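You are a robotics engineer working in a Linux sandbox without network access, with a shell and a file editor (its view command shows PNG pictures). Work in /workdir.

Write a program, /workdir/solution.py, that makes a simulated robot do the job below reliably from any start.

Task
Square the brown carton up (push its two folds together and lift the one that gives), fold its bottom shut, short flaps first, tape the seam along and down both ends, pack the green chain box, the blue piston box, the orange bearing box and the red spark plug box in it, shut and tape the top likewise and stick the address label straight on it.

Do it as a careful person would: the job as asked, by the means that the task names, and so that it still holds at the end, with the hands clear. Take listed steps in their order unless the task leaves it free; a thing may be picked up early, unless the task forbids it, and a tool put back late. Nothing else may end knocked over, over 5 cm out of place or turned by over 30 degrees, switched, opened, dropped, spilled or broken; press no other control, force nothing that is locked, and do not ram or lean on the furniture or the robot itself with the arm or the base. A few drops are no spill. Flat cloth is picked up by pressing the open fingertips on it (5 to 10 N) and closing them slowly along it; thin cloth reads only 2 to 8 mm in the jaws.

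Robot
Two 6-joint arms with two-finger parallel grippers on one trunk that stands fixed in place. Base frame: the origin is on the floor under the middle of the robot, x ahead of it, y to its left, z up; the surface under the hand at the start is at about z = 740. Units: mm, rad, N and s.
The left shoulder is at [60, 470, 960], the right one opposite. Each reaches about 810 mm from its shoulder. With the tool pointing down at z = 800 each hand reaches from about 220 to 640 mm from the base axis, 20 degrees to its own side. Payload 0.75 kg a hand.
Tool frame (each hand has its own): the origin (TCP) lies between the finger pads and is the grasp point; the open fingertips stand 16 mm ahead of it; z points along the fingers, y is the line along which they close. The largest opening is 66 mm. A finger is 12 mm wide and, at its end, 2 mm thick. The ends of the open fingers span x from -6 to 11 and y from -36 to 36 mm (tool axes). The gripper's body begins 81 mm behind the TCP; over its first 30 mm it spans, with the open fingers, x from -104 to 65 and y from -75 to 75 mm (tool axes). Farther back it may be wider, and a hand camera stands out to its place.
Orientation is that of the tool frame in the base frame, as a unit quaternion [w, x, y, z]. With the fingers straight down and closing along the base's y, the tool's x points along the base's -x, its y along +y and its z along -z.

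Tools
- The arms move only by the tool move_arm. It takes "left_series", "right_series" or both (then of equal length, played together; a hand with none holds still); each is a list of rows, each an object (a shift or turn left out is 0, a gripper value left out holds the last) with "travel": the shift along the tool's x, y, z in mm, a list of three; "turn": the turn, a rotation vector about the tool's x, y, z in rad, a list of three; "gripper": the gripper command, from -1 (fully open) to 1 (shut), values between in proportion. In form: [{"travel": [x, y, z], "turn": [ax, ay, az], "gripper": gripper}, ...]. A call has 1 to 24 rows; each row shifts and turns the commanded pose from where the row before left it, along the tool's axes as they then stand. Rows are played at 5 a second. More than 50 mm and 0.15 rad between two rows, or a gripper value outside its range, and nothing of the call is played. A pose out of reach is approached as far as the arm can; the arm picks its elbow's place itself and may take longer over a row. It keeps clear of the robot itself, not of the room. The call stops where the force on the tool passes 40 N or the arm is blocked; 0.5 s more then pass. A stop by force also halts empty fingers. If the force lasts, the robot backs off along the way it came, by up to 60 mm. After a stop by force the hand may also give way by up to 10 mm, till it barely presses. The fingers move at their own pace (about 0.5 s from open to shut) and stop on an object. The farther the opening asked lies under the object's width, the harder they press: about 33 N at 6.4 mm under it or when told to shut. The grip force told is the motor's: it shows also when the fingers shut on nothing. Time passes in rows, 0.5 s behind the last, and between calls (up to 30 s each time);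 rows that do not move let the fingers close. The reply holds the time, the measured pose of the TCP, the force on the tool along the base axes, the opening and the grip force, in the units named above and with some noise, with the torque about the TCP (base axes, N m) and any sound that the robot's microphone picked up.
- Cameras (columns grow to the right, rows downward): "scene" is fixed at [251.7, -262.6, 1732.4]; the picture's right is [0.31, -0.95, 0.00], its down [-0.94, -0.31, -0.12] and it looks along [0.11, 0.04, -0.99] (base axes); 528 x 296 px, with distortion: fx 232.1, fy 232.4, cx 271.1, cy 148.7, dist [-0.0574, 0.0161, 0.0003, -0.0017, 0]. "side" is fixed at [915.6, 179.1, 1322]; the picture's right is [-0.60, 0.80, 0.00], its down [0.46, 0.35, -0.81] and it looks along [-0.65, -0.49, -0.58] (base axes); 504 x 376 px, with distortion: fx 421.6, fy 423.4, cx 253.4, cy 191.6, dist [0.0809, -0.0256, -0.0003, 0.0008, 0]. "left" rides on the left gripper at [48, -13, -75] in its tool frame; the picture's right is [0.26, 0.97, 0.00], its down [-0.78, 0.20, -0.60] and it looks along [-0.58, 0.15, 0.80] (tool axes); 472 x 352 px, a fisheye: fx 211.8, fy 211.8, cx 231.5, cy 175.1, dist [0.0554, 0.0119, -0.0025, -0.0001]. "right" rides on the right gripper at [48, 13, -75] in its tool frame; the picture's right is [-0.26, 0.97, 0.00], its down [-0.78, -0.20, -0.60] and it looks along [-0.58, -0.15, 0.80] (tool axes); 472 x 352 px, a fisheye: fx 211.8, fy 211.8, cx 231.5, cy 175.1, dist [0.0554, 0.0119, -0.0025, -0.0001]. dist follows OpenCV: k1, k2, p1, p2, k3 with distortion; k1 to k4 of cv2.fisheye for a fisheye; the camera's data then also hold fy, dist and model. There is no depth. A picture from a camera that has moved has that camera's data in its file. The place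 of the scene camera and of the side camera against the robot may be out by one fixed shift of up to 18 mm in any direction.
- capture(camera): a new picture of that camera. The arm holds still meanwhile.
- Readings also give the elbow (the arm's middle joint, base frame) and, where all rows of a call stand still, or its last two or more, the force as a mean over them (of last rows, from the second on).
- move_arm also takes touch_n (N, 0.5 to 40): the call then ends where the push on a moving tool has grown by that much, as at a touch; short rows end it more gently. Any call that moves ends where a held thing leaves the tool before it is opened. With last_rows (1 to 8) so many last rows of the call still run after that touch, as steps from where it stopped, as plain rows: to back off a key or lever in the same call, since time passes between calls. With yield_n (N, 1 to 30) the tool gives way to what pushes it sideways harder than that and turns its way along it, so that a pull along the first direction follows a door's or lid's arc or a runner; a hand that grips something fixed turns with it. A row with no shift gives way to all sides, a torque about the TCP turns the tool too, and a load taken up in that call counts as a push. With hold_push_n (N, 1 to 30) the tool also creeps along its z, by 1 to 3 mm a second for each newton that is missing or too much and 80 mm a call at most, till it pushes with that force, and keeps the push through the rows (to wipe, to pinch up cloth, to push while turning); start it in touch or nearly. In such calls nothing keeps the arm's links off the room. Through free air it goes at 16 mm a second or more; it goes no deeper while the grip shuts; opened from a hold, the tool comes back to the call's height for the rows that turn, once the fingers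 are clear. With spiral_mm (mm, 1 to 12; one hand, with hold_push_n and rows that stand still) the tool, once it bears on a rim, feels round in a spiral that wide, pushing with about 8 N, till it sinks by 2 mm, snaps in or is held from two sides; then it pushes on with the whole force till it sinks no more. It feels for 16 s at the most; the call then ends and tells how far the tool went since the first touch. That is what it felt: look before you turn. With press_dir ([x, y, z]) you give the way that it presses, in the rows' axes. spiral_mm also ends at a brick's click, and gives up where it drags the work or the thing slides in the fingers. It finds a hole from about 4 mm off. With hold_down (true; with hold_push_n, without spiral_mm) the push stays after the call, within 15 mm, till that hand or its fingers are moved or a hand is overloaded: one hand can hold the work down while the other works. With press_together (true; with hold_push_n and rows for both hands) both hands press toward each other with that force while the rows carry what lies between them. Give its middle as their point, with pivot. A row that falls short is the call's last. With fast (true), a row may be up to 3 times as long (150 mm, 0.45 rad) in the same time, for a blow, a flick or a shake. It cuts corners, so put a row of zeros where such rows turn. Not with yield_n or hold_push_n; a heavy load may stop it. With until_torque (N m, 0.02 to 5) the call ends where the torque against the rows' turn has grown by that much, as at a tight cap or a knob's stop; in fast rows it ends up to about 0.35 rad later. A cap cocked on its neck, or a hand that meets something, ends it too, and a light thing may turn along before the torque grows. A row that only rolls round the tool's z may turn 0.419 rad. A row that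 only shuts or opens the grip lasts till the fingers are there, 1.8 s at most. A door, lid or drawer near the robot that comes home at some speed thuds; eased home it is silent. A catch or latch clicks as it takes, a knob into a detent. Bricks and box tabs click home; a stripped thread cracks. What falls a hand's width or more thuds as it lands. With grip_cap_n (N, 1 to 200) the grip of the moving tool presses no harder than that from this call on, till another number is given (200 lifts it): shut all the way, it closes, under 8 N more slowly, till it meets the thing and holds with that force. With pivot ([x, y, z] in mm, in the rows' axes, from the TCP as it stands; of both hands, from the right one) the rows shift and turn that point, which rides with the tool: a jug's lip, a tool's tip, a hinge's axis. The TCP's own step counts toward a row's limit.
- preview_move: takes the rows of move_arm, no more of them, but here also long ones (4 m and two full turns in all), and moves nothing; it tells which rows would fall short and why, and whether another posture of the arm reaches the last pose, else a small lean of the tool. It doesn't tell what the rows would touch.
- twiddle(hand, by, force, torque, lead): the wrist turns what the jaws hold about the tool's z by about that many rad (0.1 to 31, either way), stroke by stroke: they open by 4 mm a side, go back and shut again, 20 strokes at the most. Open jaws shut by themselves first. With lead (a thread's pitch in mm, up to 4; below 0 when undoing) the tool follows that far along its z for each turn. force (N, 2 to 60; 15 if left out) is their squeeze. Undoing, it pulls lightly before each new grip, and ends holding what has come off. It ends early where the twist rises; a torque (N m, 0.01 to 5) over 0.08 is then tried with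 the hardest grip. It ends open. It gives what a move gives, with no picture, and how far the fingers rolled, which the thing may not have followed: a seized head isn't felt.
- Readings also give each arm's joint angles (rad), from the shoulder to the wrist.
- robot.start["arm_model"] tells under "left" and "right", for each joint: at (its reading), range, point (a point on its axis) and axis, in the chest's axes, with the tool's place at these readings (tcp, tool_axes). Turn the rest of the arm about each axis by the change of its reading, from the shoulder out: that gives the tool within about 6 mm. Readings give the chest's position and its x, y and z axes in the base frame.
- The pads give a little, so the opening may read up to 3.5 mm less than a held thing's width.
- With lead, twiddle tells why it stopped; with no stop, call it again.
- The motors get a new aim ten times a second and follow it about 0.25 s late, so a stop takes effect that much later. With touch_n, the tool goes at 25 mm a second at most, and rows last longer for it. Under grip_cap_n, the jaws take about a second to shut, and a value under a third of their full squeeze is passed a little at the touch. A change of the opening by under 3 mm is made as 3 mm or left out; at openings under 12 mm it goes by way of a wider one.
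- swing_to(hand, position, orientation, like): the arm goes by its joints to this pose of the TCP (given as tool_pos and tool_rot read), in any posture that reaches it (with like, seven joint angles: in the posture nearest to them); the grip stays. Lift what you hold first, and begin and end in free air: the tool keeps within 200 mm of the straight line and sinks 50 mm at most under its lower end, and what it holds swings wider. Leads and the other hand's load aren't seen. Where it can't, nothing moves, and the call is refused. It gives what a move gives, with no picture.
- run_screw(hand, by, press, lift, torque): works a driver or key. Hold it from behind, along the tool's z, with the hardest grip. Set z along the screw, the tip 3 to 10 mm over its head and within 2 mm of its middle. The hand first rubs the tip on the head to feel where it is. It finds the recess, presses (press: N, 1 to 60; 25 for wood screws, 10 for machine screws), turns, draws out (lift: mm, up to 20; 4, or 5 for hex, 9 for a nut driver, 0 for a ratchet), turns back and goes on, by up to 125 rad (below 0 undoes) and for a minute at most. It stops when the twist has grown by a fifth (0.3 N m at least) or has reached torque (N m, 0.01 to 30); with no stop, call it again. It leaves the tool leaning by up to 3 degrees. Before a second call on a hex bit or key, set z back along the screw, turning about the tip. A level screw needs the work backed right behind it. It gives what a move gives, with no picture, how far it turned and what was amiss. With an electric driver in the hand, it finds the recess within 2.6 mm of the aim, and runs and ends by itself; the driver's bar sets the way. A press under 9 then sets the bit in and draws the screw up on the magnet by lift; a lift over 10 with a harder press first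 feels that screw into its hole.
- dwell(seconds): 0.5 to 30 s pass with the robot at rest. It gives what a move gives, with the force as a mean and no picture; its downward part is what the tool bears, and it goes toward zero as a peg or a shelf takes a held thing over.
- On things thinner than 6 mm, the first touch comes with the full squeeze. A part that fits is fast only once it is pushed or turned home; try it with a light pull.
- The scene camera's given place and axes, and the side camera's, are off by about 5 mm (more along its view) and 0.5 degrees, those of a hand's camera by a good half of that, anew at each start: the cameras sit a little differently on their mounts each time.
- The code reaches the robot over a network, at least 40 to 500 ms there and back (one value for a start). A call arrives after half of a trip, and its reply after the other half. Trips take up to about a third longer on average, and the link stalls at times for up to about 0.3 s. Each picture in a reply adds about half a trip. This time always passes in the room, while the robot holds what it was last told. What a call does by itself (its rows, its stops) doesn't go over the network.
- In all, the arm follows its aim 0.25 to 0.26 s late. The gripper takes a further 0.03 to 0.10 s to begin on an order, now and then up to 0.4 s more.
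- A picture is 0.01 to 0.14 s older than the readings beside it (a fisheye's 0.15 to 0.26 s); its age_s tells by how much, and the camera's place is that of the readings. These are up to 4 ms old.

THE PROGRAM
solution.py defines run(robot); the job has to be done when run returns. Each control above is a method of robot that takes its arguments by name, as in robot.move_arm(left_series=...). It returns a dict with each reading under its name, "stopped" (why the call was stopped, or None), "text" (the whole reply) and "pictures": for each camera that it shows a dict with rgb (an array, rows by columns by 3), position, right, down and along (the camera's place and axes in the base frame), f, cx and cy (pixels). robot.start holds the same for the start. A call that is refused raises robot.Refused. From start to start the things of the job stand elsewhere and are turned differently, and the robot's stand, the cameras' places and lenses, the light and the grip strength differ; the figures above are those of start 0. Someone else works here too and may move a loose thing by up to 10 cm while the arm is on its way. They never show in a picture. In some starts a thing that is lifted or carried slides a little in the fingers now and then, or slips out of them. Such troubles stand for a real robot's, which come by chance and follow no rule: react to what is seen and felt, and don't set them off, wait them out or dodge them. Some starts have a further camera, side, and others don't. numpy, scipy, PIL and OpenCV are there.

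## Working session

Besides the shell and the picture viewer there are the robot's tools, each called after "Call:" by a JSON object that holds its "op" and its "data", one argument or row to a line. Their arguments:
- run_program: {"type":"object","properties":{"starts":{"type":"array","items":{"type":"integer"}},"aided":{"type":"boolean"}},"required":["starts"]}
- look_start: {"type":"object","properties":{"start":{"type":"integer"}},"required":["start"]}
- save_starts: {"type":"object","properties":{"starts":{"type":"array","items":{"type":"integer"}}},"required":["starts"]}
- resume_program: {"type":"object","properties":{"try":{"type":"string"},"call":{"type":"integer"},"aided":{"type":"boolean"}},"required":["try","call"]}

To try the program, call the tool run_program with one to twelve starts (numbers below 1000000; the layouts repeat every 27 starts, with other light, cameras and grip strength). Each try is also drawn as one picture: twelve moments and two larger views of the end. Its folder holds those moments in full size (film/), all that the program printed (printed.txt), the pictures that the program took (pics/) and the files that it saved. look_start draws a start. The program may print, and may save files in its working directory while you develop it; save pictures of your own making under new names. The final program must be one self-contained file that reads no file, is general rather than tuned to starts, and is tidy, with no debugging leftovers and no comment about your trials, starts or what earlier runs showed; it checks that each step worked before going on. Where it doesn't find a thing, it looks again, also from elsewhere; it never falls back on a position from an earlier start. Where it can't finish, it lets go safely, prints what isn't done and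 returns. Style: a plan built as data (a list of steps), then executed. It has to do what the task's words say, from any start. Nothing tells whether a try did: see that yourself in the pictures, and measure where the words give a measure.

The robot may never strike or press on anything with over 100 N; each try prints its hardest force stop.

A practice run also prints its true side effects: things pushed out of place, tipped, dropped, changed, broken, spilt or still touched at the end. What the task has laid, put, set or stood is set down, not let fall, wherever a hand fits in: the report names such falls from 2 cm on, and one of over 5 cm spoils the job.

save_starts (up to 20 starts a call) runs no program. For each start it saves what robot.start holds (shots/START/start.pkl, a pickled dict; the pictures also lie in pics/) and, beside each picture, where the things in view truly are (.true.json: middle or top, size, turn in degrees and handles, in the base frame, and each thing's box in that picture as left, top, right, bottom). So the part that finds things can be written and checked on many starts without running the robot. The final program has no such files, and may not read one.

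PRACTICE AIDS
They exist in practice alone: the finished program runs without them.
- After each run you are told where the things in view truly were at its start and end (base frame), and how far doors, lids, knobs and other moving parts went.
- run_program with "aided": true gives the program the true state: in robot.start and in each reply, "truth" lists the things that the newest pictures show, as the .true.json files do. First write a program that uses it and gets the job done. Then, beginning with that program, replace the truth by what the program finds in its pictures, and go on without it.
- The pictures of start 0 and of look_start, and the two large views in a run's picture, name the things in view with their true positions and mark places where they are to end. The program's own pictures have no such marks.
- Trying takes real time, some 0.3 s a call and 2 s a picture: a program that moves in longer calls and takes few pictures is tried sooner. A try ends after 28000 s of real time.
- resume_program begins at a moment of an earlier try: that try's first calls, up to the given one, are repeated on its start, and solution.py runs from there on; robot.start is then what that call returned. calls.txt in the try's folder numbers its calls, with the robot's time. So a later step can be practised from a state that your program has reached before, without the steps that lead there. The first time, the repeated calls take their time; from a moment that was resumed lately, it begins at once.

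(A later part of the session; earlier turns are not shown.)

Call:
{"op": "run_program", "data": {
  "starts": [200,201,202,203,204,205,206,207,208,209,210,211]
}}

```text
start 200: the program ran to its end; ended at 996 s after 441 calls; force stops 0; side effects: none; picture: runs/093_start200/film.png
truly, at the start (base frame, mm): brown carton middle [491.0, -98.0, 742.0], turned -101.0 degrees; green chain box middle [350.0, 39.0, 751.0], turned 82.0 degrees; brown carton inside top [447.0, -90.0, 813.0], turned -101.0 degrees; blue piston box middle [454.0, 126.0, 761.0], turned 172.0 degrees; orange bearing box middle [538.0, 65.0, 750.0], turned -113.0 degrees; red spark plug box middle [370.0, 215.0, 752.0], turned 50.0 degrees; address label middle [611.0, 227.0, 815.0], turned -88.0 degrees; brown carton back bottom flap middle [380.0, -219.0, 751.0], turned to 0.0 degrees (shut 90.0, open 0.0); brown carton back wall middle [464.0, -235.0, 751.0], turned to 178.0 degrees (shut 90.0, open 0.0); brown carton front bottom flap middle [406.0, -82.0, 742.0], turned to 0.0 degrees (shut 90.0, open 0.0); brown carton left bottom flap middle [416.0, -53.0, 748.0], turned to 0.0 degrees (shut 90.0, open 0.0); brown carton left wall middle [497.0, -69.0, 748.0], turned to 2.0 degrees (shut 90.0, open 0.0); brown carton back top flap middle [549.0, -252.0, 751.0], turned to 0.0 degrees (shut 90.0, open 0.0); brown carton front top flap middle [576.0, -114.0, 742.0], turned to 0.0 degrees (shut 90.0, open 0.0); brown carton left top flap middle [578.0, -84.0, 748.0], turned to 0.0 degrees (shut 90.0, open 0.0); label feeder middle [637.0, 228.0, 777.0], turned -88.0 degrees
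truly, at the end (base frame, mm): brown carton middle [356.0, -168.0, 792.0], turned 152.0 degrees; green chain box middle [389.0, -103.0, 798.0], turned 61.0 degrees; brown carton inside top [390.0, -105.0, 748.0], turned 152.0 degrees; blue piston box middle [398.0, -110.0, 767.0], turned -30.0 degrees; orange bearing box middle [348.0, -82.0, 757.0], turned 151.0 degrees; red spark plug box middle [387.0, -103.0, 821.0], turned 61.0 degrees; address label middle [391.0, -108.0, 845.0], turned -119.0 degrees; brown carton front top flap middle [373.0, -136.0, 843.0], turned to 90.3 degrees (shut 90.0, open 0.0); brown carton left top flap middle [446.0, -136.0, 839.0], turned to 90.1 degrees (shut 90.0, open 0.0); brown carton right top flap middle [330.0, -71.0, 839.0], turned to 90.0 degrees (shut 90.0, open 0.0); brown carton back top flap middle [403.0, -71.0, 843.0], turned to 90.3 degrees (shut 90.0, open 0.0); white linen tray middle [435.0, 460.0, 760.0], turned -90.0 degrees; brown carton left wall middle [478.0, -152.0, 792.0], turned to 88.0 degrees (shut 90.0, open 0.0); brown carton front bottom flap middle [373.0, -136.0, 742.0], turned to 90.0 degrees (shut 90.0, open 0.0); brown carton right wall middle [298.0, -55.0, 792.0], turned to 88.0 degrees (shut 90.0, open 0.0); brown carton left bottom flap middle [446.0, -136.0, 745.0], turned to 89.7 degrees (shut 90.0, open 0.0)
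truly, parts that move: brown carton back bottom flap turns from 90 (shut) to 0 (open) degrees: 0 at the start, -80.3 to 90.4 on the way, 90 at the end; brown carton back wall turns from 90 (shut) to 0 (open) degrees: 178 at the start, 45 to 178 on the way, 92 at the end; brown carton front bottom flap turns from 90 (shut) to 0 (open) degrees: 0 at the start, -76.8 to 90.4 on the way, 90 at the end; brown carton left bottom flap turns from 90 (shut) to 0 (open) degrees: 0 at the start, -0.5 to 154.4 on the way, 89.7 at the end; brown carton left wall turns from 90 (shut) to 0 (open) degrees: 2 at the start, 2 to 135 on the way, 88 at the end; brown carton back top flap turns from 90 (shut) to 0 (open) degrees: 0 at the start, -77.4 to 90.4 on the way, 90.3 at the end; brown carton front top flap turns from 90 (shut) to 0 (open) degrees: 0 at the start, -78.6 to 90.4 on the way, 90.3 at the end; brown carton left top flap turns from 90 (shut) to 0 (open) degrees: 0 at the start, -1.4 to 160.7 on the way, 90.1 at the end
Could not pack the green chain box: the hand did not get the green chain box by its sides.
The label lies -5 mm along and 3 mm across from the middle, turned by -0 degrees.
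The carton is packed and labelled.

start 201: the program ran to its end; ended at 1077 s after 411 calls; force stops 0; side effects: none; picture: runs/093_start201/film.png
truly, at the start (base frame, mm): green chain box middle [323.0, 81.0, 751.0], turned 140.0 degrees; brown carton inside top [401.0, -141.0, 813.0], turned -110.0 degrees; blue piston box middle [467.0, 42.0, 761.0], turned 113.0 degrees; orange bearing box middle [603.0, 45.0, 750.0], turned 59.0 degrees; red spark plug box middle [365.0, 210.0, 752.0], turned 167.0 degrees; address label middle [572.0, 182.0, 815.0], turned -95.0 degrees; brown carton back wall middle [396.0, -288.0, 751.0], turned to 178.0 degrees (shut 90.0, open 0.0); brown carton back bottom flap middle [315.0, -259.0, 751.0], turned to 0.0 degrees (shut 90.0, open 0.0); brown carton back top flap middle [477.0, -317.0, 751.0], turned to 0.0 degrees (shut 90.0, open 0.0); brown carton left wall middle [453.0, -128.0, 748.0], turned to 2.0 degrees (shut 90.0, open 0.0); brown carton front bottom flap middle [362.0, -127.0, 742.0], turned to 0.0 degrees (shut 90.0, open 0.0); brown carton front top flap middle [524.0, -185.0, 742.0], turned to 0.0 degrees (shut 90.0, open 0.0); brown carton left bottom flap middle [376.0, -100.0, 748.0], turned to 0.0 degrees (shut 90.0, open 0.0); brown carton left top flap middle [531.0, -156.0, 748.0], turned to 0.0 degrees (shut 90.0, open 0.0); red tape gun middle [466.0, -514.0, 769.0], turned 3.0 degrees; label feeder middle [598.0, 179.0, 777.0], turned -95.0 degrees
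truly, at the end (base frame, mm): brown carton middle [352.0, -168.0, 792.0], turned 151.0 degrees; green chain box middle [384.0, -105.0, 798.0], turned 60.0 degrees; brown carton inside top [387.0, -106.0, 748.0], turned 151.0 degrees; blue piston box middle [393.0, -110.0, 766.0], turned -30.0 degrees; orange bearing box middle [350.0, -83.0, 757.0], turned -30.0 degrees; red spark plug box middle [383.0, -105.0, 821.0], turned 60.0 degrees; address label middle [386.0, -107.0, 845.0], turned -120.0 degrees; brown carton front top flap middle [369.0, -137.0, 843.0], turned to 90.3 degrees (shut 90.0, open 0.0); brown carton left top flap middle [441.0, -138.0, 839.0], turned to 91.0 degrees (shut 90.0, open 0.0); white linen tray middle [385.0, 460.0, 760.0], turned -90.0 degrees; brown carton right top flap middle [327.0, -70.0, 839.0], turned to 90.0 degrees (shut 90.0, open 0.0); brown carton back top flap middle [399.0, -71.0, 843.0], turned to 90.3 degrees (shut 90.0, open 0.0); brown carton left wall middle [473.0, -154.0, 792.0], turned to 87.3 degrees (shut 90.0, open 0.0); brown carton front bottom flap middle [369.0, -137.0, 742.0], turned to 90.0 degrees (shut 90.0, open 0.0); brown carton right wall middle [295.0, -54.0, 792.0], turned to 87.3 degrees (shut 90.0, open 0.0); red tape gun middle [468.0, -517.0, 769.0], turned 4.0 degrees
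truly, parts that move: brown carton back wall turns from 90 (shut) to 0 (open) degrees: 178 at the start, 45 to 178 on the way, 92.7 at the end; brown carton back bottom flap turns from 90 (shut) to 0 (open) degrees: 0 at the start, -81.8 to 90.4 on the way, 90 at the end; brown carton back top flap turns from 90 (shut) to 0 (open) degrees: 0 at the start, -83.5 to 90.4 on the way, 90.3 at the end; brown carton left wall turns from 90 (shut) to 0 (open) degrees: 2 at the start, 2 to 135 on the way, 87.3 at the end; brown carton front bottom flap turns from 90 (shut) to 0 (open) degrees: 0 at the start, -79.6 to 90.4 on the way, 90 at the end; brown carton front top flap turns from 90 (shut) to 0 (open) degrees: 0 at the start, -77.4 to 90.4 on the way, 90.3 at the end; brown carton left bottom flap turns from 90 (shut) to 0 (open) degrees: 0 at the start, -1.5 to 153.6 on the way, 89.7 at the end; brown carton left top flap turns from 90 (shut) to 0 (open) degrees: 0 at the start, -1.4 to 160.3 on the way, 91 at the end
The label lies -3 mm along and 1 mm across from the middle, turned by -0 degrees.
The carton is packed and labelled.

start 202: the program ran to its end; ended at 981 s after 402 calls; force stops 0; side effects: none; picture: runs/093_start202/film.png
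truly, at the start (base frame, mm): brown carton middle [347.0, -207.0, 742.0], turned -85.0 degrees; green chain box middle [271.0, 79.0, 751.0], turned -117.0 degrees; brown carton inside top [303.0, -210.0, 813.0], turned -85.0 degrees; blue piston box middle [479.0, -33.0, 761.0], turned -19.0 degrees; orange bearing box middle [372.0, 72.0, 750.0], turned 60.0 degrees; red spark plug box middle [246.0, -31.0, 752.0], turned -23.0 degrees; address label middle [551.0, 91.0, 815.0], turned -65.0 degrees; brown carton back wall middle [359.0, -346.0, 751.0], turned to 178.0 degrees (shut 90.0, open 0.0); brown carton back top flap middle [445.0, -339.0, 751.0], turned to 0.0 degrees (shut 90.0, open 0.0); brown carton right top flap middle [443.0, -369.0, 744.0], turned to -0.0 degrees (shut 90.0, open 0.0); brown carton back bottom flap middle [273.0, -353.0, 751.0], turned to 0.0 degrees (shut 90.0, open 0.0); brown carton front top flap middle [433.0, -199.0, 742.0], turned to 0.0 degrees (shut 90.0, open 0.0); brown carton left wall middle [344.0, -177.0, 748.0], turned to 2.0 degrees (shut 90.0, open 0.0); brown carton left top flap middle [427.0, -170.0, 748.0], turned to 0.0 degrees (shut 90.0, open 0.0); brown carton front bottom flap middle [261.0, -214.0, 742.0], turned to 0.0 degrees (shut 90.0, open 0.0); brown carton left bottom flap middle [262.0, -183.0, 748.0], turned to 0.0 degrees (shut 90.0, open 0.0)
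truly, at the end (base frame, mm): brown carton middle [356.0, -168.0, 792.0], turned 151.0 degrees; green chain box middle [388.0, -106.0, 798.0], turned -119.0 degrees; brown carton inside top [391.0, -105.0, 748.0], turned 151.0 degrees; blue piston box middle [400.0, -111.0, 767.0], turned 150.0 degrees; orange bearing box middle [350.0, -82.0, 757.0], turned 61.0 degrees; red spark plug box middle [387.0, -105.0, 821.0], turned 60.0 degrees; address label middle [395.0, -112.0, 845.0], turned -124.0 degrees; brown carton front top flap middle [373.0, -137.0, 843.0], turned to 90.3 degrees (shut 90.0, open 0.0); brown carton left top flap middle [446.0, -137.0, 839.0], turned to 90.6 degrees (shut 90.0, open 0.0); white linen tray middle [335.0, 410.0, 760.0], turned -90.0 degrees; brown carton right top flap middle [331.0, -70.0, 839.0], turned to 90.0 degrees (shut 90.0, open 0.0); brown carton back top flap middle [403.0, -71.0, 843.0], turned to 90.3 degrees (shut 90.0, open 0.0); brown carton left wall middle [477.0, -153.0, 792.0], turned to 87.7 degrees (shut 90.0, open 0.0); brown carton front bottom flap middle [373.0, -137.0, 742.0], turned to 90.0 degrees (shut 90.0, open 0.0); brown carton right wall middle [299.0, -54.0, 792.0], turned to 87.7 degrees (shut 90.0, open 0.0); brown carton left bottom flap middle [446.0, -137.0, 745.0], turned to 89.7 degrees (shut 90.0, open 0.0)
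truly, parts that move: brown carton back wall turns from 90 (shut) to 0 (open) degrees: 178 at the start, 45 to 178 on the way, 92.3 at the end; brown carton back top flap turns from 90 (shut) to 0 (open) degrees: 0 at the start, -79.7 to 90.4 on the way, 90.3 at the end; brown carton right top flap turns from 90 (shut) to 0 (open) degrees: -0 at the start, -0.9 to 154.2 on the way, 90 at the end; brown carton back bottom flap turns from 90 (shut) to 0 (open) degrees: 0 at the start, -80.9 to 90.4 on the way, 90 at the end; brown carton front top flap turns from 90 (shut) to 0 (open) degrees: 0 at the start, -78.4 to 90.4 on the way, 90.3 at the end; brown carton left wall turns from 90 (shut) to 0 (open) degrees: 2 at the start, 2 to 135 on the way, 87.7 at the end; brown carton left top flap turns from 90 (shut) to 0 (open) degrees: 0 at the start, -1.4 to 160.6 on the way, 90.6 at the end; brown carton front bottom flap turns from 90 (shut) to 0 (open) degrees: 0 at the start, -76.7 to 90.4 on the way, 90 at the end
The label lies -10 mm along and 3 mm across from the middle, turned by -5 degrees.
The carton is packed and labelled.

start 203: the program ran to its end; ended at 995 s after 450 calls; force stops 3, the hardest at 40 N; side effects: none; picture: runs/093_start203/film.png
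truly, at the start (base frame, mm): brown carton middle [349.0, -76.0, 742.0], turned -77.0 degrees; green chain box middle [253.0, 126.0, 751.0], turned -119.0 degrees; brown carton inside top [305.0, -86.0, 813.0], turned -77.0 degrees; blue piston box middle [385.0, 136.0, 761.0], turned -103.0 degrees; orange bearing box middle [500.0, 59.0, 750.0], turned -179.0 degrees; red spark plug box middle [354.0, 226.0, 752.0], turned 163.0 degrees; address label middle [562.0, 207.0, 815.0], turned -81.0 degrees; brown carton left wall middle [342.0, -46.0, 748.0], turned to 2.0 degrees (shut 90.0, open 0.0); brown carton back wall middle [379.0, -212.0, 751.0], turned to 178.0 degrees (shut 90.0, open 0.0); brown carton left bottom flap middle [262.0, -65.0, 748.0], turned to 0.0 degrees (shut 90.0, open 0.0); brown carton front bottom flap middle [264.0, -95.0, 742.0], turned to 0.0 degrees (shut 90.0, open 0.0); brown carton back bottom flap middle [295.0, -231.0, 751.0], turned to 0.0 degrees (shut 90.0, open 0.0); brown carton left top flap middle [423.0, -28.0, 748.0], turned to 0.0 degrees (shut 90.0, open 0.0); brown carton front top flap middle [433.0, -57.0, 742.0], turned to 0.0 degrees (shut 90.0, open 0.0); brown carton back top flap middle [464.0, -193.0, 751.0], turned to 0.0 degrees (shut 90.0, open 0.0); label feeder middle [588.0, 211.0, 777.0], turned -81.0 degrees
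truly, at the end (base frame, mm): brown carton middle [349.0, -163.0, 792.0], turned 151.0 degrees; green chain box middle [383.0, -97.0, 797.0], turned -119.0 degrees; brown carton inside top [384.0, -101.0, 748.0], turned 151.0 degrees; blue piston box middle [395.0, -110.0, 767.0], turned 61.0 degrees; orange bearing box middle [342.0, -75.0, 757.0], turned 59.0 degrees; red spark plug box middle [382.0, -98.0, 820.0], turned 61.0 degrees; address label middle [388.0, -98.0, 845.0], turned -119.0 degrees; brown carton front top flap middle [366.0, -132.0, 843.0], turned to 90.3 degrees (shut 90.0, open 0.0); brown carton left top flap middle [439.0, -133.0, 839.0], turned to 90.4 degrees (shut 90.0, open 0.0); red tape gun middle [423.0, -439.0, 769.0], turned -6.0 degrees; brown carton right top flap middle [324.0, -66.0, 839.0], turned to 90.0 degrees (shut 90.0, open 0.0); brown carton back top flap middle [397.0, -67.0, 843.0], turned to 90.3 degrees (shut 90.0, open 0.0); white linen tray middle [335.0, 510.0, 760.0], turned -90.0 degrees; brown carton left wall middle [470.0, -149.0, 792.0], turned to 87.8 degrees (shut 90.0, open 0.0); brown carton front bottom flap middle [366.0, -132.0, 742.0], turned to 90.0 degrees (shut 90.0, open 0.0); brown carton right wall middle [293.0, -49.0, 792.0], turned to 87.8 degrees (shut 90.0, open 0.0)
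truly, parts that move: brown carton left wall turns from 90 (shut) to 0 (open) degrees: 2 at the start, 2 to 135 on the way, 87.8 at the end; brown carton back wall turns from 90 (shut) to 0 (open) degrees: 178 at the start, 45 to 178 on the way, 92.2 at the end; brown carton left bottom flap turns from 90 (shut) to 0 (open) degrees: 0 at the start, -2.1 to 154.6 on the way, 89.7 at the end; brown carton front bottom flap turns from 90 (shut) to 0 (open) degrees: 0 at the start, -79.3 to 90.3 on the way, 90 at the end; brown carton back bottom flap turns from 90 (shut) to 0 (open) degrees: 0 at the start, -76.9 to 90.3 on the way, 90 at the end; brown carton left top flap turns from 90 (shut) to 0 (open) degrees: 0 at the start, -1.4 to 161.3 on the way, 90.4 at the end; brown carton front top flap turns from 90 (shut) to 0 (open) degrees: 0 at the start, -78.1 to 90.4 on the way, 90.3 at the end; brown carton back top flap turns from 90 (shut) to 0 (open) degrees: 0 at the start, -79.9 to 90.4 on the way, 90.3 at the end
Could not square the carton up: a move ended early (stopped in row 3 (left hand): the force on the tool passed its limit at 40 N (the readings are from after the stop); the commanded pose is now the measured one).
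Could not square the carton up: a move ended early (stopped in row 3 (left hand): the force on the tool passed its limit at 40 N (the readings are from after the stop); the commanded pose is now the measured one).
Could not square the carton up: a move ended early (stopped in row 3 (left hand): the force on the tool passed its limit at 40 N (the readings are from after the stop); the commanded pose is now the measured one).
The label lies -4 mm along and -3 mm across from the middle, turned by 0 degrees.
The carton is packed and labelled.

start 204: the program ran to its end; ended at 1093 s after 443 calls; force stops 0; side effects: none; picture: runs/093_start204/film.png
truly, at the start (base frame, mm): brown carton middle [373.0, -144.0, 742.0], turned -78.0 degrees; green chain box middle [323.0, 51.0, 751.0], turned 172.0 degrees; brown carton inside top [329.0, -153.0, 813.0], turned -78.0 degrees; blue piston box middle [452.0, 30.0, 761.0], turned -86.0 degrees; orange bearing box middle [259.0, 130.0, 750.0], turned -138.0 degrees; red spark plug box middle [334.0, 199.0, 752.0], turned 105.0 degrees; address label middle [566.0, 131.0, 815.0], turned -122.0 degrees; brown carton left bottom flap middle [286.0, -132.0, 748.0], turned to 0.0 degrees (shut 90.0, open 0.0); brown carton front bottom flap middle [288.0, -162.0, 742.0], turned to 0.0 degrees (shut 90.0, open 0.0); brown carton left wall middle [366.0, -115.0, 748.0], turned to 2.0 degrees (shut 90.0, open 0.0); brown carton back bottom flap middle [317.0, -299.0, 751.0], turned to 0.0 degrees (shut 90.0, open 0.0); label feeder middle [588.0, 117.0, 777.0], turned -122.0 degrees; brown carton left top flap middle [447.0, -98.0, 748.0], turned to 0.0 degrees (shut 90.0, open 0.0); brown carton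 front top flap middle [457.0, -126.0, 742.0], turned to 0.0 degrees (shut 90.0, open 0.0); brown carton back wall middle [402.0, -281.0, 751.0], turned to 178.0 degrees (shut 90.0, open 0.0); brown carton back top flap middle [486.0, -263.0, 751.0], turned to 0.0 degrees (shut 90.0, open 0.0)
truly, at the end (base frame, mm): brown carton middle [349.0, -172.0, 792.0], turned 151.0 degrees; green chain box middle [381.0, -112.0, 798.0], turned 60.0 degrees; brown carton inside top [384.0, -110.0, 748.0], turned 151.0 degrees; blue piston box middle [389.0, -114.0, 766.0], turned 151.0 degrees; orange bearing box middle [343.0, -92.0, 757.0], turned -119.0 degrees; red spark plug box middle [385.0, -104.0, 821.0], turned 61.0 degrees; address label middle [382.0, -110.0, 845.0], turned -122.0 degrees; brown carton front top flap middle [367.0, -141.0, 843.0], turned to 90.3 degrees (shut 90.0, open 0.0); brown carton left top flap middle [439.0, -142.0, 839.0], turned to 90.3 degrees (shut 90.0, open 0.0); white linen tray middle [335.0, 460.0, 760.0], turned -90.0 degrees; brown carton right top flap middle [325.0, -75.0, 839.0], turned to 90.0 degrees (shut 90.0, open 0.0); brown carton back top flap middle [397.0, -76.0, 843.0], turned to 90.3 degrees (shut 90.0, open 0.0); brown carton left wall middle [471.0, -158.0, 792.0], turned to 87.9 degrees (shut 90.0, open 0.0); red tape gun middle [432.0, -517.0, 769.0], turned -3.0 degrees; brown carton front bottom flap middle [367.0, -141.0, 742.0], turned to 90.0 degrees (shut 90.0, open 0.0); brown carton right wall middle [293.0, -59.0, 792.0], turned to 87.9 degrees (shut 90.0, open 0.0)
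truly, parts that move: brown carton left bottom flap turns from 90 (shut) to 0 (open) degrees: 0 at the start, 0 to 153.3 on the way, 89.7 at the end; brown carton front bottom flap turns from 90 (shut) to 0 (open) degrees: 0 at the start, -78.6 to 90.3 on the way, 90 at the end; brown carton left wall turns from 90 (shut) to 0 (open) degrees: 2 at the start, 2 to 135 on the way, 87.9 at the end; brown carton back bottom flap turns from 90 (shut) to 0 (open) degrees: 0 at the start, -82.6 to 90.3 on the way, 90 at the end; brown carton left top flap turns from 90 (shut) to 0 (open) degrees: 0 at the start, -1.4 to 160.5 on the way, 90.3 at the end; brown carton front top flap turns from 90 (shut) to 0 (open) degrees: 0 at the start, -78.8 to 90.4 on the way, 90.3 at the end; brown carton back wall turns from 90 (shut) to 0 (open) degrees: 178 at the start, 45 to 178 on the way, 92.1 at the end; brown carton back top flap turns from 90 (shut) to 0 (open) degrees: 0 at the start, -81.7 to 90.4 on the way, 90.3 at the end
Could not clear a place to work: the hand did not get the blue piston box by its sides.
The label lies 0 mm along and 0 mm across from the middle, turned by -3 degrees.
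The carton is packed and labelled.

start 205: the program ran to its end; ended at 1041 s after 434 calls; force stops 0; side effects: none; picture: runs/093_start205/film.png
truly, at the start (base frame, mm): brown carton middle [318.0, -179.0, 742.0], turned -86.0 degrees; green chain box middle [281.0, 119.0, 751.0], turned -61.0 degrees; brown carton inside top [274.0, -182.0, 813.0], turned -86.0 degrees; blue piston box middle [428.0, 38.0, 761.0], turned 37.0 degrees; orange bearing box middle [525.0, -60.0, 750.0], turned 25.0 degrees; red spark plug box middle [384.0, 124.0, 752.0], turned 167.0 degrees; address label middle [518.0, 182.0, 815.0], turned -89.0 degrees; brown carton left top flap middle [398.0, -143.0, 748.0], turned to 0.0 degrees (shut 90.0, open 0.0); brown carton left wall middle [316.0, -149.0, 748.0], turned to 2.0 degrees (shut 90.0, open 0.0); brown carton front top flap middle [404.0, -173.0, 742.0], turned to 0.0 degrees (shut 90.0, open 0.0); label feeder middle [544.0, 182.0, 777.0], turned -89.0 degrees; brown carton back top flap middle [414.0, -313.0, 751.0], turned to 0.0 degrees (shut 90.0, open 0.0); brown carton back wall middle [328.0, -319.0, 751.0], turned to 178.0 degrees (shut 90.0, open 0.0); brown carton left bottom flap middle [234.0, -155.0, 748.0], turned to 0.0 degrees (shut 90.0, open 0.0); brown carton front bottom flap middle [232.0, -185.0, 742.0], turned to 0.0 degrees (shut 90.0, open 0.0); brown carton back bottom flap middle [242.0, -325.0, 751.0], turned to 0.0 degrees (shut 90.0, open 0.0)
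truly, at the end (base frame, mm): brown carton middle [353.0, -173.0, 792.0], turned 151.0 degrees; green chain box middle [384.0, -105.0, 798.0], turned 60.0 degrees; brown carton inside top [387.0, -110.0, 748.0], turned 151.0 degrees; blue piston box middle [392.0, -112.0, 766.0], turned 60.0 degrees; orange bearing box middle [347.0, -88.0, 757.0], turned -30.0 degrees; red spark plug box middle [382.0, -107.0, 821.0], turned 60.0 degrees; address label middle [384.0, -111.0, 845.0], turned -121.0 degrees; brown carton front top flap middle [370.0, -142.0, 843.0], turned to 90.3 degrees (shut 90.0, open 0.0); brown carton left top flap middle [442.0, -142.0, 839.0], turned to 90.1 degrees (shut 90.0, open 0.0); white linen tray middle [335.0, 460.0, 760.0], turned -90.0 degrees; brown carton right top flap middle [328.0, -76.0, 839.0], turned to 90.0 degrees (shut 90.0, open 0.0); brown carton back top flap middle [400.0, -76.0, 843.0], turned to 90.3 degrees (shut 90.0, open 0.0); red tape gun middle [411.0, -496.0, 769.0], turned 23.0 degrees; brown carton left wall middle [474.0, -158.0, 792.0], turned to 87.8 degrees (shut 90.0, open 0.0); brown carton front bottom flap middle [370.0, -142.0, 742.0], turned to 90.0 degrees (shut 90.0, open 0.0); brown carton right wall middle [296.0, -59.0, 792.0], turned to 87.8 degrees (shut 90.0, open 0.0)
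truly, parts that move: brown carton left top flap turns from 90 (shut) to 0 (open) degrees: 0 at the start, -1.4 to 160.6 on the way, 90.1 at the end; brown carton left wall turns from 90 (shut) to 0 (open) degrees: 2 at the start, 2 to 135 on the way, 87.8 at the end; brown carton front top flap turns from 90 (shut) to 0 (open) degrees: 0 at the start, -79.9 to 90.4 on the way, 90.3 at the end; brown carton back top flap turns from 90 (shut) to 0 (open) degrees: 0 at the start, -83.7 to 90.4 on the way, 90.3 at the end; brown carton back wall turns from 90 (shut) to 0 (open) degrees: 178 at the start, 45 to 178 on the way, 92.2 at the end; brown carton left bottom flap turns from 90 (shut) to 0 (open) degrees: 0 at the start, -1.4 to 151.2 on the way, 89.7 at the end; brown carton front bottom flap turns from 90 (shut) to 0 (open) degrees: 0 at the start, -80.3 to 90.3 on the way, 90 at the end; brown carton back bottom flap turns from 90 (shut) to 0 (open) degrees: 0 at the start, -86.7 to 90.4 on the way, 90 at the end
Could not clear a place to work: the hand did not get the blue piston box by its sides.
The label lies 1 mm along and 3 mm across from the middle, turned by -1 degrees.
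The carton is packed and labelled.

start 206: the program ran to its end; ended at 1495 s after 591 calls; force stops 0; side effects: none; picture: runs/093_start206/film.png
truly, at the start (base frame, mm): brown carton middle [349.0, -74.0, 742.0], turned -92.0 degrees; green chain box middle [335.0, 183.0, 751.0], turned -88.0 degrees; brown carton inside top [304.0, -72.0, 813.0], turned -92.0 degrees; blue piston box middle [240.0, 221.0, 761.0], turned 134.0 degrees; orange bearing box middle [467.0, 88.0, 750.0], turned 59.0 degrees; red spark plug box middle [412.0, 222.0, 752.0], turned 71.0 degrees; address label middle [543.0, 214.0, 815.0], turned -84.0 degrees; brown carton left wall middle [350.0, -43.0, 748.0], turned to 2.0 degrees (shut 90.0, open 0.0); brown carton left bottom flap middle [268.0, -40.0, 748.0], turned to 0.0 degrees (shut 90.0, open 0.0); brown carton left top flap middle [432.0, -47.0, 748.0], turned to 0.0 degrees (shut 90.0, open 0.0); brown carton front bottom flap middle [263.0, -70.0, 742.0], turned to 0.0 degrees (shut 90.0, open 0.0); brown carton front top flap middle [435.0, -77.0, 742.0], turned to 0.0 degrees (shut 90.0, open 0.0); brown carton back wall middle [344.0, -213.0, 751.0], turned to 178.0 degrees (shut 90.0, open 0.0); brown carton back bottom flap middle [257.0, -210.0, 751.0], turned to 0.0 degrees (shut 90.0, open 0.0); brown carton back top flap middle [430.0, -217.0, 751.0], turned to 0.0 degrees (shut 90.0, open 0.0); label feeder middle [569.0, 217.0, 777.0], turned -84.0 degrees
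truly, at the end (base frame, mm): brown carton middle [359.0, -169.0, 792.0], turned 146.0 degrees; green chain box middle [391.0, -105.0, 797.0], turned -125.0 degrees; brown carton inside top [400.0, -110.0, 748.0], turned 146.0 degrees; blue piston box middle [404.0, -114.0, 766.0], turned -37.0 degrees; orange bearing box middle [358.0, -81.0, 757.0], turned 56.0 degrees; red spark plug box middle [392.0, -100.0, 820.0], turned 55.0 degrees; address label middle [401.0, -109.0, 845.0], turned -123.0 degrees; brown carton front top flap middle [379.0, -140.0, 843.0], turned to 90.3 degrees (shut 90.0, open 0.0); brown carton left top flap middle [451.0, -147.0, 839.0], turned to 90.5 degrees (shut 90.0, open 0.0); red tape gun middle [420.0, -469.0, 769.0], turned 9.0 degrees; brown carton right top flap middle [343.0, -69.0, 839.0], turned to 90.0 degrees (shut 90.0, open 0.0); brown carton back top flap middle [415.0, -76.0, 843.0], turned to 90.3 degrees (shut 90.0, open 0.0); white linen tray middle [335.0, 510.0, 760.0], turned -90.0 degrees; brown carton left wall middle [481.0, -165.0, 792.0], turned to 87.4 degrees (shut 90.0, open 0.0); brown carton front bottom flap middle [379.0, -140.0, 742.0], turned to 90.0 degrees (shut 90.0, open 0.0); brown carton left bottom flap middle [451.0, -147.0, 745.0], turned to 89.7 degrees (shut 90.0, open 0.0)
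truly, parts that move: brown carton left wall turns from 90 (shut) to 0 (open) degrees: 2 at the start, 2 to 135 on the way, 87.4 at the end; brown carton left bottom flap turns from 90 (shut) to 0 (open) degrees: 0 at the start, -0.7 to 153.9 on the way, 89.7 at the end; brown carton left top flap turns from 90 (shut) to 0 (open) degrees: 0 at the start, -1.4 to 160.5 on the way, 90.5 at the end; brown carton front bottom flap turns from 90 (shut) to 0 (open) degrees: 0 at the start, -76.4 to 90.3 on the way, 90 at the end; brown carton front top flap turns from 90 (shut) to 0 (open) degrees: 0 at the start, -76.7 to 90.4 on the way, 90.3 at the end; brown carton back wall turns from 90 (shut) to 0 (open) degrees: 178 at the start, 45 to 178 on the way, 92.6 at the end; brown carton back bottom flap turns from 90 (shut) to 0 (open) degrees: 0 at the start, -83.3 to 90.4 on the way, 90 at the end; brown carton back top flap turns from 90 (shut) to 0 (open) degrees: 0 at the start, -80.8 to 90.4 on the way, 90.3 at the end
Could not inspect the top tape: tape is missing on the seam.
Could not inspect the top tape: tape is missing on the seam.
Could not inspect the top tape: tape is missing on the seam.
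The label lies -2 mm along and -1 mm across from the middle, turned by 2 degrees.
The carton is packed and labelled.

start 207: the program ran to its end; ended at 1082 s after 425 calls; force stops 0; side effects: none; picture: runs/093_start207/film.png
truly, at the start (base frame, mm): brown carton middle [371.0, -188.0, 742.0], turned -87.0 degrees; green chain box middle [332.0, 32.0, 751.0], turned -159.0 degrees; brown carton inside top [326.0, -191.0, 813.0], turned -87.0 degrees; blue piston box middle [459.0, 20.0, 761.0], turned -36.0 degrees; orange bearing box middle [537.0, -125.0, 750.0], turned 163.0 degrees; red spark plug box middle [389.0, 140.0, 752.0], turned -74.0 degrees; address label middle [509.0, 147.0, 815.0], turned -83.0 degrees; brown carton back wall middle [379.0, -328.0, 751.0], turned to 178.0 degrees (shut 90.0, open 0.0); brown carton back top flap middle [465.0, -323.0, 751.0], turned to 0.0 degrees (shut 90.0, open 0.0); label feeder middle [535.0, 150.0, 777.0], turned -83.0 degrees; brown carton left wall middle [369.0, -158.0, 748.0], turned to 2.0 degrees (shut 90.0, open 0.0); brown carton front top flap middle [457.0, -184.0, 742.0], turned to 0.0 degrees (shut 90.0, open 0.0); brown carton left top flap middle [452.0, -154.0, 748.0], turned to 0.0 degrees (shut 90.0, open 0.0); brown carton back bottom flap middle [293.0, -333.0, 751.0], turned to 0.0 degrees (shut 90.0, open 0.0); brown carton left bottom flap middle [287.0, -163.0, 748.0], turned to 0.0 degrees (shut 90.0, open 0.0); brown carton front bottom flap middle [285.0, -193.0, 742.0], turned to 0.0 degrees (shut 90.0, open 0.0)
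truly, at the end (base frame, mm): brown carton middle [353.0, -168.0, 792.0], turned 150.0 degrees; green chain box middle [391.0, -106.0, 798.0], turned -118.0 degrees; brown carton inside top [388.0, -106.0, 748.0], turned 150.0 degrees; blue piston box middle [400.0, -114.0, 767.0], turned 61.0 degrees; orange bearing box middle [347.0, -82.0, 757.0], turned -120.0 degrees; address label middle [384.0, -105.0, 845.0], turned -120.0 degrees; brown carton front top flap middle [370.0, -137.0, 843.0], turned to 90.4 degrees (shut 90.0, open 0.0); white linen tray middle [335.0, 410.0, 760.0], turned -90.0 degrees; brown carton left top flap middle [443.0, -138.0, 838.0], turned to 91.1 degrees (shut 90.0, open 0.0); brown carton right top flap middle [329.0, -71.0, 839.0], turned to 90.2 degrees (shut 90.0, open 0.0); brown carton back top flap middle [402.0, -72.0, 843.0], turned to 90.3 degrees (shut 90.0, open 0.0); brown carton left wall middle [475.0, -155.0, 792.0], turned to 88.2 degrees (shut 90.0, open 0.0); brown carton front bottom flap middle [370.0, -137.0, 742.0], turned to 90.0 degrees (shut 90.0, open 0.0); brown carton right wall middle [298.0, -54.0, 792.0], turned to 88.2 degrees (shut 90.0, open 0.0); brown carton left bottom flap middle [443.0, -138.0, 745.0], turned to 89.7 degrees (shut 90.0, open 0.0); label feeder middle [535.0, 150.0, 777.0], turned -83.0 degrees
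truly, parts that move: brown carton back wall turns from 90 (shut) to 0 (open) degrees: 178 at the start, 45 to 178 on the way, 91.8 at the end; brown carton back top flap turns from 90 (shut) to 0 (open) degrees: 0 at the start, -85 to 90.4 on the way, 90.3 at the end; brown carton left wall turns from 90 (shut) to 0 (open) degrees: 2 at the start, 2 to 135 on the way, 88.2 at the end; brown carton front top flap turns from 90 (shut) to 0 (open) degrees: 0 at the start, -83.5 to 90.4 on the way, 90.4 at the end; brown carton left top flap turns from 90 (shut) to 0 (open) degrees: 0 at the start, -1.4 to 160.5 on the way, 91.1 at the end; brown carton back bottom flap turns from 90 (shut) to 0 (open) degrees: 0 at the start, -86.7 to 90.4 on the way, 90 at the end; brown carton left bottom flap turns from 90 (shut) to 0 (open) degrees: 0 at the start, -1.4 to 150.4 on the way, 89.7 at the end; brown carton front bottom flap turns from 90 (shut) to 0 (open) degrees: 0 at the start, -80.2 to 90.4 on the way, 90 at the end
Could not pack the red spark plug box: the hand did not get the red spark plug box by its sides.
The label lies -1 mm along and 2 mm across from the middle, turned by -1 degrees.
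The carton is packed and labelled.

start 208: the program ran to its end; ended at 1106 s after 490 calls; force stops 0; side effects: none; picture: runs/093_start208/film.png
truly, at the start (base frame, mm): brown carton middle [405.0, -80.0, 742.0], turned -90.0 degrees; green chain box middle [299.0, 87.0, 751.0], turned -84.0 degrees; brown carton inside top [360.0, -80.0, 813.0], turned -90.0 degrees; blue piston box middle [319.0, 219.0, 761.0], turned 156.0 degrees; orange bearing box middle [482.0, 279.0, 750.0], turned -90.0 degrees; red spark plug box middle [361.0, 304.0, 752.0], turned 171.0 degrees; address label middle [550.0, 220.0, 815.0], turned -90.0 degrees; brown carton left bottom flap middle [323.0, -50.0, 748.0], turned to 0.0 degrees (shut 90.0, open 0.0); brown carton front bottom flap middle [319.0, -80.0, 742.0], turned to 0.0 degrees (shut 90.0, open 0.0); brown carton left wall middle [405.0, -50.0, 748.0], turned to 2.0 degrees (shut 90.0, open 0.0); brown carton back bottom flap middle [319.0, -220.0, 751.0], turned to 0.0 degrees (shut 90.0, open 0.0); brown carton back wall middle [405.0, -220.0, 751.0], turned to 178.0 degrees (shut 90.0, open 0.0); brown carton left top flap middle [487.0, -50.0, 748.0], turned to 0.0 degrees (shut 90.0, open 0.0); brown carton front top flap middle [491.0, -80.0, 742.0], turned to 0.0 degrees (shut 90.0, open 0.0); brown carton back top flap middle [491.0, -220.0, 751.0], turned to 0.0 degrees (shut 90.0, open 0.0); label feeder middle [576.0, 220.0, 777.0], turned -90.0 degrees
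truly, at the end (base frame, mm): brown carton middle [354.0, -169.0, 792.0], turned 152.0 degrees; green chain box middle [387.0, -101.0, 798.0], turned -118.0 degrees; brown carton inside top [388.0, -106.0, 748.0], turned 152.0 degrees; blue piston box middle [393.0, -109.0, 766.0], turned -28.0 degrees; orange bearing box middle [348.0, -88.0, 757.0], turned 152.0 degrees; red spark plug box middle [387.0, -103.0, 821.0], turned 62.0 degrees; address label middle [550.0, 220.0, 815.0], turned -90.0 degrees; red tape gun middle [262.0, -451.0, 776.0], turned 13.0 degrees; brown carton front top flap middle [371.0, -138.0, 843.0], turned to 90.3 degrees (shut 90.0, open 0.0); brown carton left top flap middle [443.0, -137.0, 839.0], turned to 90.4 degrees (shut 90.0, open 0.0); brown carton right top flap middle [327.0, -72.0, 839.0], turned to 90.0 degrees (shut 90.0, open 0.0); brown carton back top flap middle [399.0, -71.0, 843.0], turned to 90.3 degrees (shut 90.0, open 0.0); brown carton left wall middle [475.0, -152.0, 792.0], turned to 87.2 degrees (shut 90.0, open 0.0); white linen tray middle [387.0, 515.0, 760.0], turned -90.0 degrees; brown carton front bottom flap middle [371.0, -138.0, 742.0], turned to 90.0 degrees (shut 90.0, open 0.0); brown carton right wall middle [295.0, -57.0, 792.0], turned to 87.2 degrees (shut 90.0, open 0.0)
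truly, parts that move: brown carton left bottom flap turns from 90 (shut) to 0 (open) degrees: 0 at the start, -1.2 to 154.2 on the way, 89.7 at the end; brown carton front bottom flap turns from 90 (shut) to 0 (open) degrees: 0 at the start, -77.2 to 90.4 on the way, 90 at the end; brown carton left wall turns from 90 (shut) to 0 (open) degrees: 2 at the start, 2 to 135 on the way, 87.2 at the end; brown carton back bottom flap turns from 90 (shut) to 0 (open) degrees: 0 at the start, -82.7 to 90.3 on the way, 90 at the end; brown carton back wall turns from 90 (shut) to 0 (open) degrees: 178 at the start, 45 to 178 on the way, 92.8 at the end; brown carton left top flap turns from 90 (shut) to 0 (open) degrees: 0 at the start, -1.4 to 160.5 on the way, 90.4 at the end; brown carton front top flap turns from 90 (shut) to 0 (open) degrees: 0 at the start, -78.1 to 90.4 on the way, 90.3 at the end; brown carton back top flap turns from 90 (shut) to 0 (open) degrees: 0 at the start, -82.6 to 90.5 on the way, 90.3 at the end
Could not inspect the top tape: tape is missing on the seam.
Could not take the tape gun for the top: a move ended early (stopped in row 13 (right hand): the held thing left the tool; the commanded pose is now the measured one).
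Could not take the tape gun for the top: the tape gun is not to be seen.
Could not take the tape gun for the top: the tape gun is not to be seen.
Could not take the tape gun for the top: the tape gun is not to be seen.
Not done: take the tape gun for the top; tape the top seam; put the tape gun back after the top; inspect the top tape; take the address label; lay the address label on; press the address label on; inspect the address label; take the hands clear.

start 209: the program ran to its end; ended at 1100 s after 423 calls; force stops 0; side effects: none; picture: runs/093_start209/film.png
truly, at the start (base frame, mm): green chain box middle [430.0, 156.0, 751.0], turned 2.0 degrees; brown carton inside top [480.0, -174.0, 813.0], turned -94.0 degrees; blue piston box middle [492.0, 70.0, 761.0], turned 114.0 degrees; orange bearing box middle [518.0, 161.0, 750.0], turned 171.0 degrees; red spark plug box middle [372.0, 45.0, 752.0], turned 121.0 degrees; address label middle [654.0, 87.0, 815.0], turned -63.0 degrees; brown carton back bottom flap middle [429.0, -311.0, 751.0], turned to 0.0 degrees (shut 90.0, open 0.0); brown carton front bottom flap middle [438.0, -171.0, 742.0], turned to 0.0 degrees (shut 90.0, open 0.0); brown carton left bottom flap middle [444.0, -141.0, 748.0], turned to 0.0 degrees (shut 90.0, open 0.0); brown carton back wall middle [515.0, -316.0, 751.0], turned to 178.0 degrees (shut 90.0, open 0.0); brown carton left wall middle [527.0, -147.0, 748.0], turned to 2.0 degrees (shut 90.0, open 0.0); brown carton back top flap middle [602.0, -322.0, 751.0], turned to 0.0 degrees (shut 90.0, open 0.0); brown carton left top flap middle [609.0, -152.0, 748.0], turned to 0.0 degrees (shut 90.0, open 0.0); brown carton front top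 flap middle [611.0, -182.0, 742.0], turned to 0.0 degrees (shut 90.0, open 0.0); white linen tray middle [485.0, 410.0, 760.0], turned -90.0 degrees
truly, at the end (base frame, mm): brown carton middle [385.0, -157.0, 792.0], turned 145.0 degrees; green chain box middle [427.0, -95.0, 798.0], turned 56.0 degrees; blue piston box middle [436.0, -106.0, 767.0], turned -124.0 degrees; orange bearing box middle [388.0, -72.0, 757.0], turned 54.0 degrees; red spark plug box middle [424.0, -96.0, 821.0], turned 56.0 degrees; address label middle [425.0, -95.0, 845.0], turned -122.0 degrees; brown carton front top flap middle [406.0, -128.0, 843.0], turned to 90.3 degrees (shut 90.0, open 0.0); brown carton left top flap middle [477.0, -136.0, 838.0], turned to 91.1 degrees (shut 90.0, open 0.0); white linen tray middle [485.0, 410.0, 760.0], turned -90.0 degrees; brown carton right top flap middle [370.0, -57.0, 839.0], turned to 90.0 degrees (shut 90.0, open 0.0); brown carton back top flap middle [442.0, -65.0, 843.0], turned to 90.3 degrees (shut 90.0, open 0.0); brown carton left wall middle [508.0, -155.0, 792.0], turned to 87.3 degrees (shut 90.0, open 0.0); brown carton front bottom flap middle [406.0, -128.0, 742.0], turned to 90.0 degrees (shut 90.0, open 0.0); brown carton right wall middle [340.0, -38.0, 792.0], turned to 87.3 degrees (shut 90.0, open 0.0); brown carton left bottom flap middle [477.0, -136.0, 745.0], turned to 89.7 degrees (shut 90.0, open 0.0); brown carton back wall middle [462.0, -36.0, 792.0], turned to 92.7 degrees (shut 90.0, open 0.0)
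truly, parts that move: brown carton back bottom flap turns from 90 (shut) to 0 (open) degrees: 0 at the start, -89.4 to 90.4 on the way, 90 at the end; brown carton front bottom flap turns from 90 (shut) to 0 (open) degrees: 0 at the start, -77.7 to 90.4 on the way, 90 at the end; brown carton left bottom flap turns from 90 (shut) to 0 (open) degrees: 0 at the start, -1.7 to 154 on the way, 89.7 at the end; brown carton back wall turns from 90 (shut) to 0 (open) degrees: 178 at the start, 45 to 178 on the way, 92.7 at the end; brown carton left wall turns from 90 (shut) to 0 (open) degrees: 2 at the start, 2 to 135 on the way, 87.3 at the end; brown carton back top flap turns from 90 (shut) to 0 (open) degrees: 0 at the start, -85 to 90.4 on the way, 90.3 at the end; brown carton left top flap turns from 90 (shut) to 0 (open) degrees: 0 at the start, -1.4 to 160.3 on the way, 91.1 at the end; brown carton front top flap turns from 90 (shut) to 0 (open) degrees: 0 at the start, -80.9 to 90.4 on the way, 90.3 at the end
Could not press the address label on: the left arm cannot follow its way.
The label lies 1 mm along and -2 mm across from the middle, turned by 3 degrees.
The carton is packed and labelled.

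start 210: the program ran to its end; ended at 1081 s after 423 calls; force stops 0; side effects: none; picture: runs/093_start210/film.png
truly, at the start (base frame, mm): brown carton middle [455.0, -130.0, 742.0], turned -90.0 degrees; green chain box middle [401.0, 41.0, 751.0], turned 91.0 degrees; brown carton inside top [410.0, -130.0, 813.0], turned -90.0 degrees; blue piston box middle [482.0, 100.0, 761.0], turned -101.0 degrees; orange bearing box middle [505.0, 195.0, 750.0], turned 14.0 degrees; red spark plug box middle [324.0, 232.0, 752.0], turned -60.0 degrees; address label middle [600.0, 170.0, 815.0], turned -90.0 degrees; brown carton back bottom flap middle [369.0, -270.0, 751.0], turned to 0.0 degrees (shut 90.0, open 0.0); brown carton front bottom flap middle [369.0, -130.0, 742.0], turned to 0.0 degrees (shut 90.0, open 0.0); brown carton left bottom flap middle [373.0, -100.0, 748.0], turned to 0.0 degrees (shut 90.0, open 0.0); brown carton back wall middle [455.0, -270.0, 751.0], turned to 178.0 degrees (shut 90.0, open 0.0); brown carton left wall middle [455.0, -100.0, 748.0], turned to 2.0 degrees (shut 90.0, open 0.0); brown carton back top flap middle [541.0, -270.0, 751.0], turned to 0.0 degrees (shut 90.0, open 0.0); brown carton front top flap middle [541.0, -130.0, 742.0], turned to 0.0 degrees (shut 90.0, open 0.0); brown carton left top flap middle [537.0, -100.0, 748.0], turned to 0.0 degrees (shut 90.0, open 0.0); label feeder middle [626.0, 170.0, 777.0], turned -90.0 degrees
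truly, at the end (base frame, mm): brown carton middle [351.0, -172.0, 792.0], turned 150.0 degrees; green chain box middle [380.0, -111.0, 797.0], turned 61.0 degrees; brown carton inside top [387.0, -110.0, 748.0], turned 150.0 degrees; blue piston box middle [399.0, -116.0, 767.0], turned -29.0 degrees; orange bearing box middle [344.0, -79.0, 757.0], turned -30.0 degrees; red spark plug box middle [380.0, -110.0, 820.0], turned -120.0 degrees; address label middle [384.0, -109.0, 845.0], turned -121.0 degrees; brown carton front top flap middle [369.0, -141.0, 843.0], turned to 90.2 degrees (shut 90.0, open 0.0); brown carton left top flap middle [441.0, -143.0, 838.0], turned to 91.2 degrees (shut 90.0, open 0.0); brown carton right top flap middle [328.0, -74.0, 839.0], turned to 90.0 degrees (shut 90.0, open 0.0); brown carton back top flap middle [400.0, -75.0, 843.0], turned to 90.4 degrees (shut 90.0, open 0.0); brown carton left wall middle [473.0, -159.0, 792.0], turned to 87.2 degrees (shut 90.0, open 0.0); white linen tray middle [435.0, 460.0, 760.0], turned -90.0 degrees; brown carton front bottom flap middle [369.0, -141.0, 742.0], turned to 90.0 degrees (shut 90.0, open 0.0); brown carton right wall middle [296.0, -57.0, 792.0], turned to 87.2 degrees (shut 90.0, open 0.0); brown carton left bottom flap middle [441.0, -143.0, 745.0], turned to 89.7 degrees (shut 90.0, open 0.0)
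truly, parts that move: brown carton back bottom flap turns from 90 (shut) to 0 (open) degrees: 0 at the start, -89.8 to 90.4 on the way, 90 at the end; brown carton front bottom flap turns from 90 (shut) to 0 (open) degrees: 0 at the start, -74.2 to 90.4 on the way, 90 at the end; brown carton left bottom flap turns from 90 (shut) to 0 (open) degrees: 0 at the start, -0.9 to 153.9 on the way, 89.7 at the end; brown carton back wall turns from 90 (shut) to 0 (open) degrees: 178 at the start, 45 to 178 on the way, 92.8 at the end; brown carton left wall turns from 90 (shut) to 0 (open) degrees: 2 at the start, 2 to 135 on the way, 87.2 at the end; brown carton back top flap turns from 90 (shut) to 0 (open) degrees: 0 at the start, -81 to 90.4 on the way, 90.4 at the end; brown carton front top flap turns from 90 (shut) to 0 (open) degrees: 0 at the start, -80.8 to 90.4 on the way, 90.2 at the end; brown carton left top flap turns from 90 (shut) to 0 (open) degrees: 0 at the start, -1.4 to 160.8 on the way, 91.2 at the end
The label lies -1 mm along and 2 mm across from the middle, turned by -1 degrees.
The carton is packed and labelled.

start 211: the program ran to its end; ended at 934 s after 408 calls; force stops 0; side effects: none; picture: runs/093_start211/film.png
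truly, at the start (base frame, mm): brown carton middle [532.0, -206.0, 742.0], turned -93.0 degrees; green chain box middle [348.0, 48.0, 751.0], turned 160.0 degrees; brown carton inside top [488.0, -204.0, 813.0], turned -93.0 degrees; blue piston box middle [324.0, -121.0, 761.0], turned -46.0 degrees; orange bearing box middle [466.0, 146.0, 750.0], turned 2.0 degrees; red spark plug box middle [289.0, 148.0, 752.0], turned 94.0 degrees; address label middle [604.0, 87.0, 815.0], turned -101.0 degrees; brown carton front bottom flap middle [446.0, -202.0, 742.0], turned to 0.0 degrees (shut 90.0, open 0.0); brown carton left bottom flap middle [452.0, -172.0, 748.0], turned to 0.0 degrees (shut 90.0, open 0.0); brown carton back bottom flap middle [439.0, -341.0, 751.0], turned to 0.0 degrees (shut 90.0, open 0.0); brown carton left wall middle [534.0, -176.0, 748.0], turned to 2.0 degrees (shut 90.0, open 0.0); brown carton back wall middle [525.0, -346.0, 751.0], turned to 178.0 degrees (shut 90.0, open 0.0); label feeder middle [629.0, 82.0, 777.0], turned -101.0 degrees; brown carton left top flap middle [616.0, -181.0, 748.0], turned to 0.0 degrees (shut 90.0, open 0.0); brown carton front top flap middle [619.0, -211.0, 742.0], turned to 0.0 degrees (shut 90.0, open 0.0); brown carton back top flap middle [611.0, -351.0, 751.0], turned to 0.0 degrees (shut 90.0, open 0.0)
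truly, at the end (base frame, mm): brown carton middle [358.0, -175.0, 792.0], turned 151.0 degrees; green chain box middle [390.0, -112.0, 798.0], turned 60.0 degrees; brown carton inside top [393.0, -112.0, 748.0], turned 151.0 degrees; blue piston box middle [401.0, -119.0, 767.0], turned -121.0 degrees; orange bearing box middle [353.0, -91.0, 757.0], turned -31.0 degrees; red spark plug box middle [391.0, -111.0, 821.0], turned 60.0 degrees; address label middle [395.0, -110.0, 845.0], turned -119.0 degrees; brown carton front top flap middle [375.0, -144.0, 843.0], turned to 90.3 degrees (shut 90.0, open 0.0); brown carton left top flap middle [448.0, -145.0, 839.0], turned to 90.3 degrees (shut 90.0, open 0.0); white linen tray middle [385.0, 410.0, 760.0], turned -90.0 degrees; brown carton right top flap middle [333.0, -78.0, 839.0], turned to 90.0 degrees (shut 90.0, open 0.0); brown carton back top flap middle [406.0, -78.0, 843.0], turned to 90.3 degrees (shut 90.0, open 0.0); brown carton left wall middle [480.0, -161.0, 792.0], turned to 87.8 degrees (shut 90.0, open 0.0); brown carton front bottom flap middle [375.0, -144.0, 742.0], turned to 90.0 degrees (shut 90.0, open 0.0); brown carton right wall middle [302.0, -61.0, 792.0], turned to 87.8 degrees (shut 90.0, open 0.0); brown carton left bottom flap middle [448.0, -145.0, 745.0], turned to 89.7 degrees (shut 90.0, open 0.0)
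truly, parts that move: brown carton front bottom flap turns from 90 (shut) to 0 (open) degrees: 0 at the start, -81.6 to 90.3 on the way, 90 at the end; brown carton left bottom flap turns from 90 (shut) to 0 (open) degrees: 0 at the start, -0.3 to 154.5 on the way, 89.7 at the end; brown carton back bottom flap turns from 90 (shut) to 0 (open) degrees: 0 at the start, -82.2 to 90.3 on the way, 90 at the end; brown carton left wall turns from 90 (shut) to 0 (open) degrees: 2 at the start, 2 to 135 on the way, 87.8 at the end; brown carton back wall turns from 90 (shut) to 0 (open) degrees: 178 at the start, 45 to 178 on the way, 92.2 at the end; brown carton left top flap turns from 90 (shut) to 0 (open) degrees: 0 at the start, -1.4 to 160.6 on the way, 90.3 at the end; brown carton front top flap turns from 90 (shut) to 0 (open) degrees: 0 at the start, -81.9 to 90.4 on the way, 90.3 at the end; brown carton back top flap turns from 90 (shut) to 0 (open) degrees: 0 at the start, -80.2 to 90.4 on the way, 90.3 at the end
Could not pack the green chain box: the hand did not get the green chain box by its sides.
The label lies -1 mm along and -3 mm across from the middle, turned by 1 degrees.
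The carton is packed and labelled.
```

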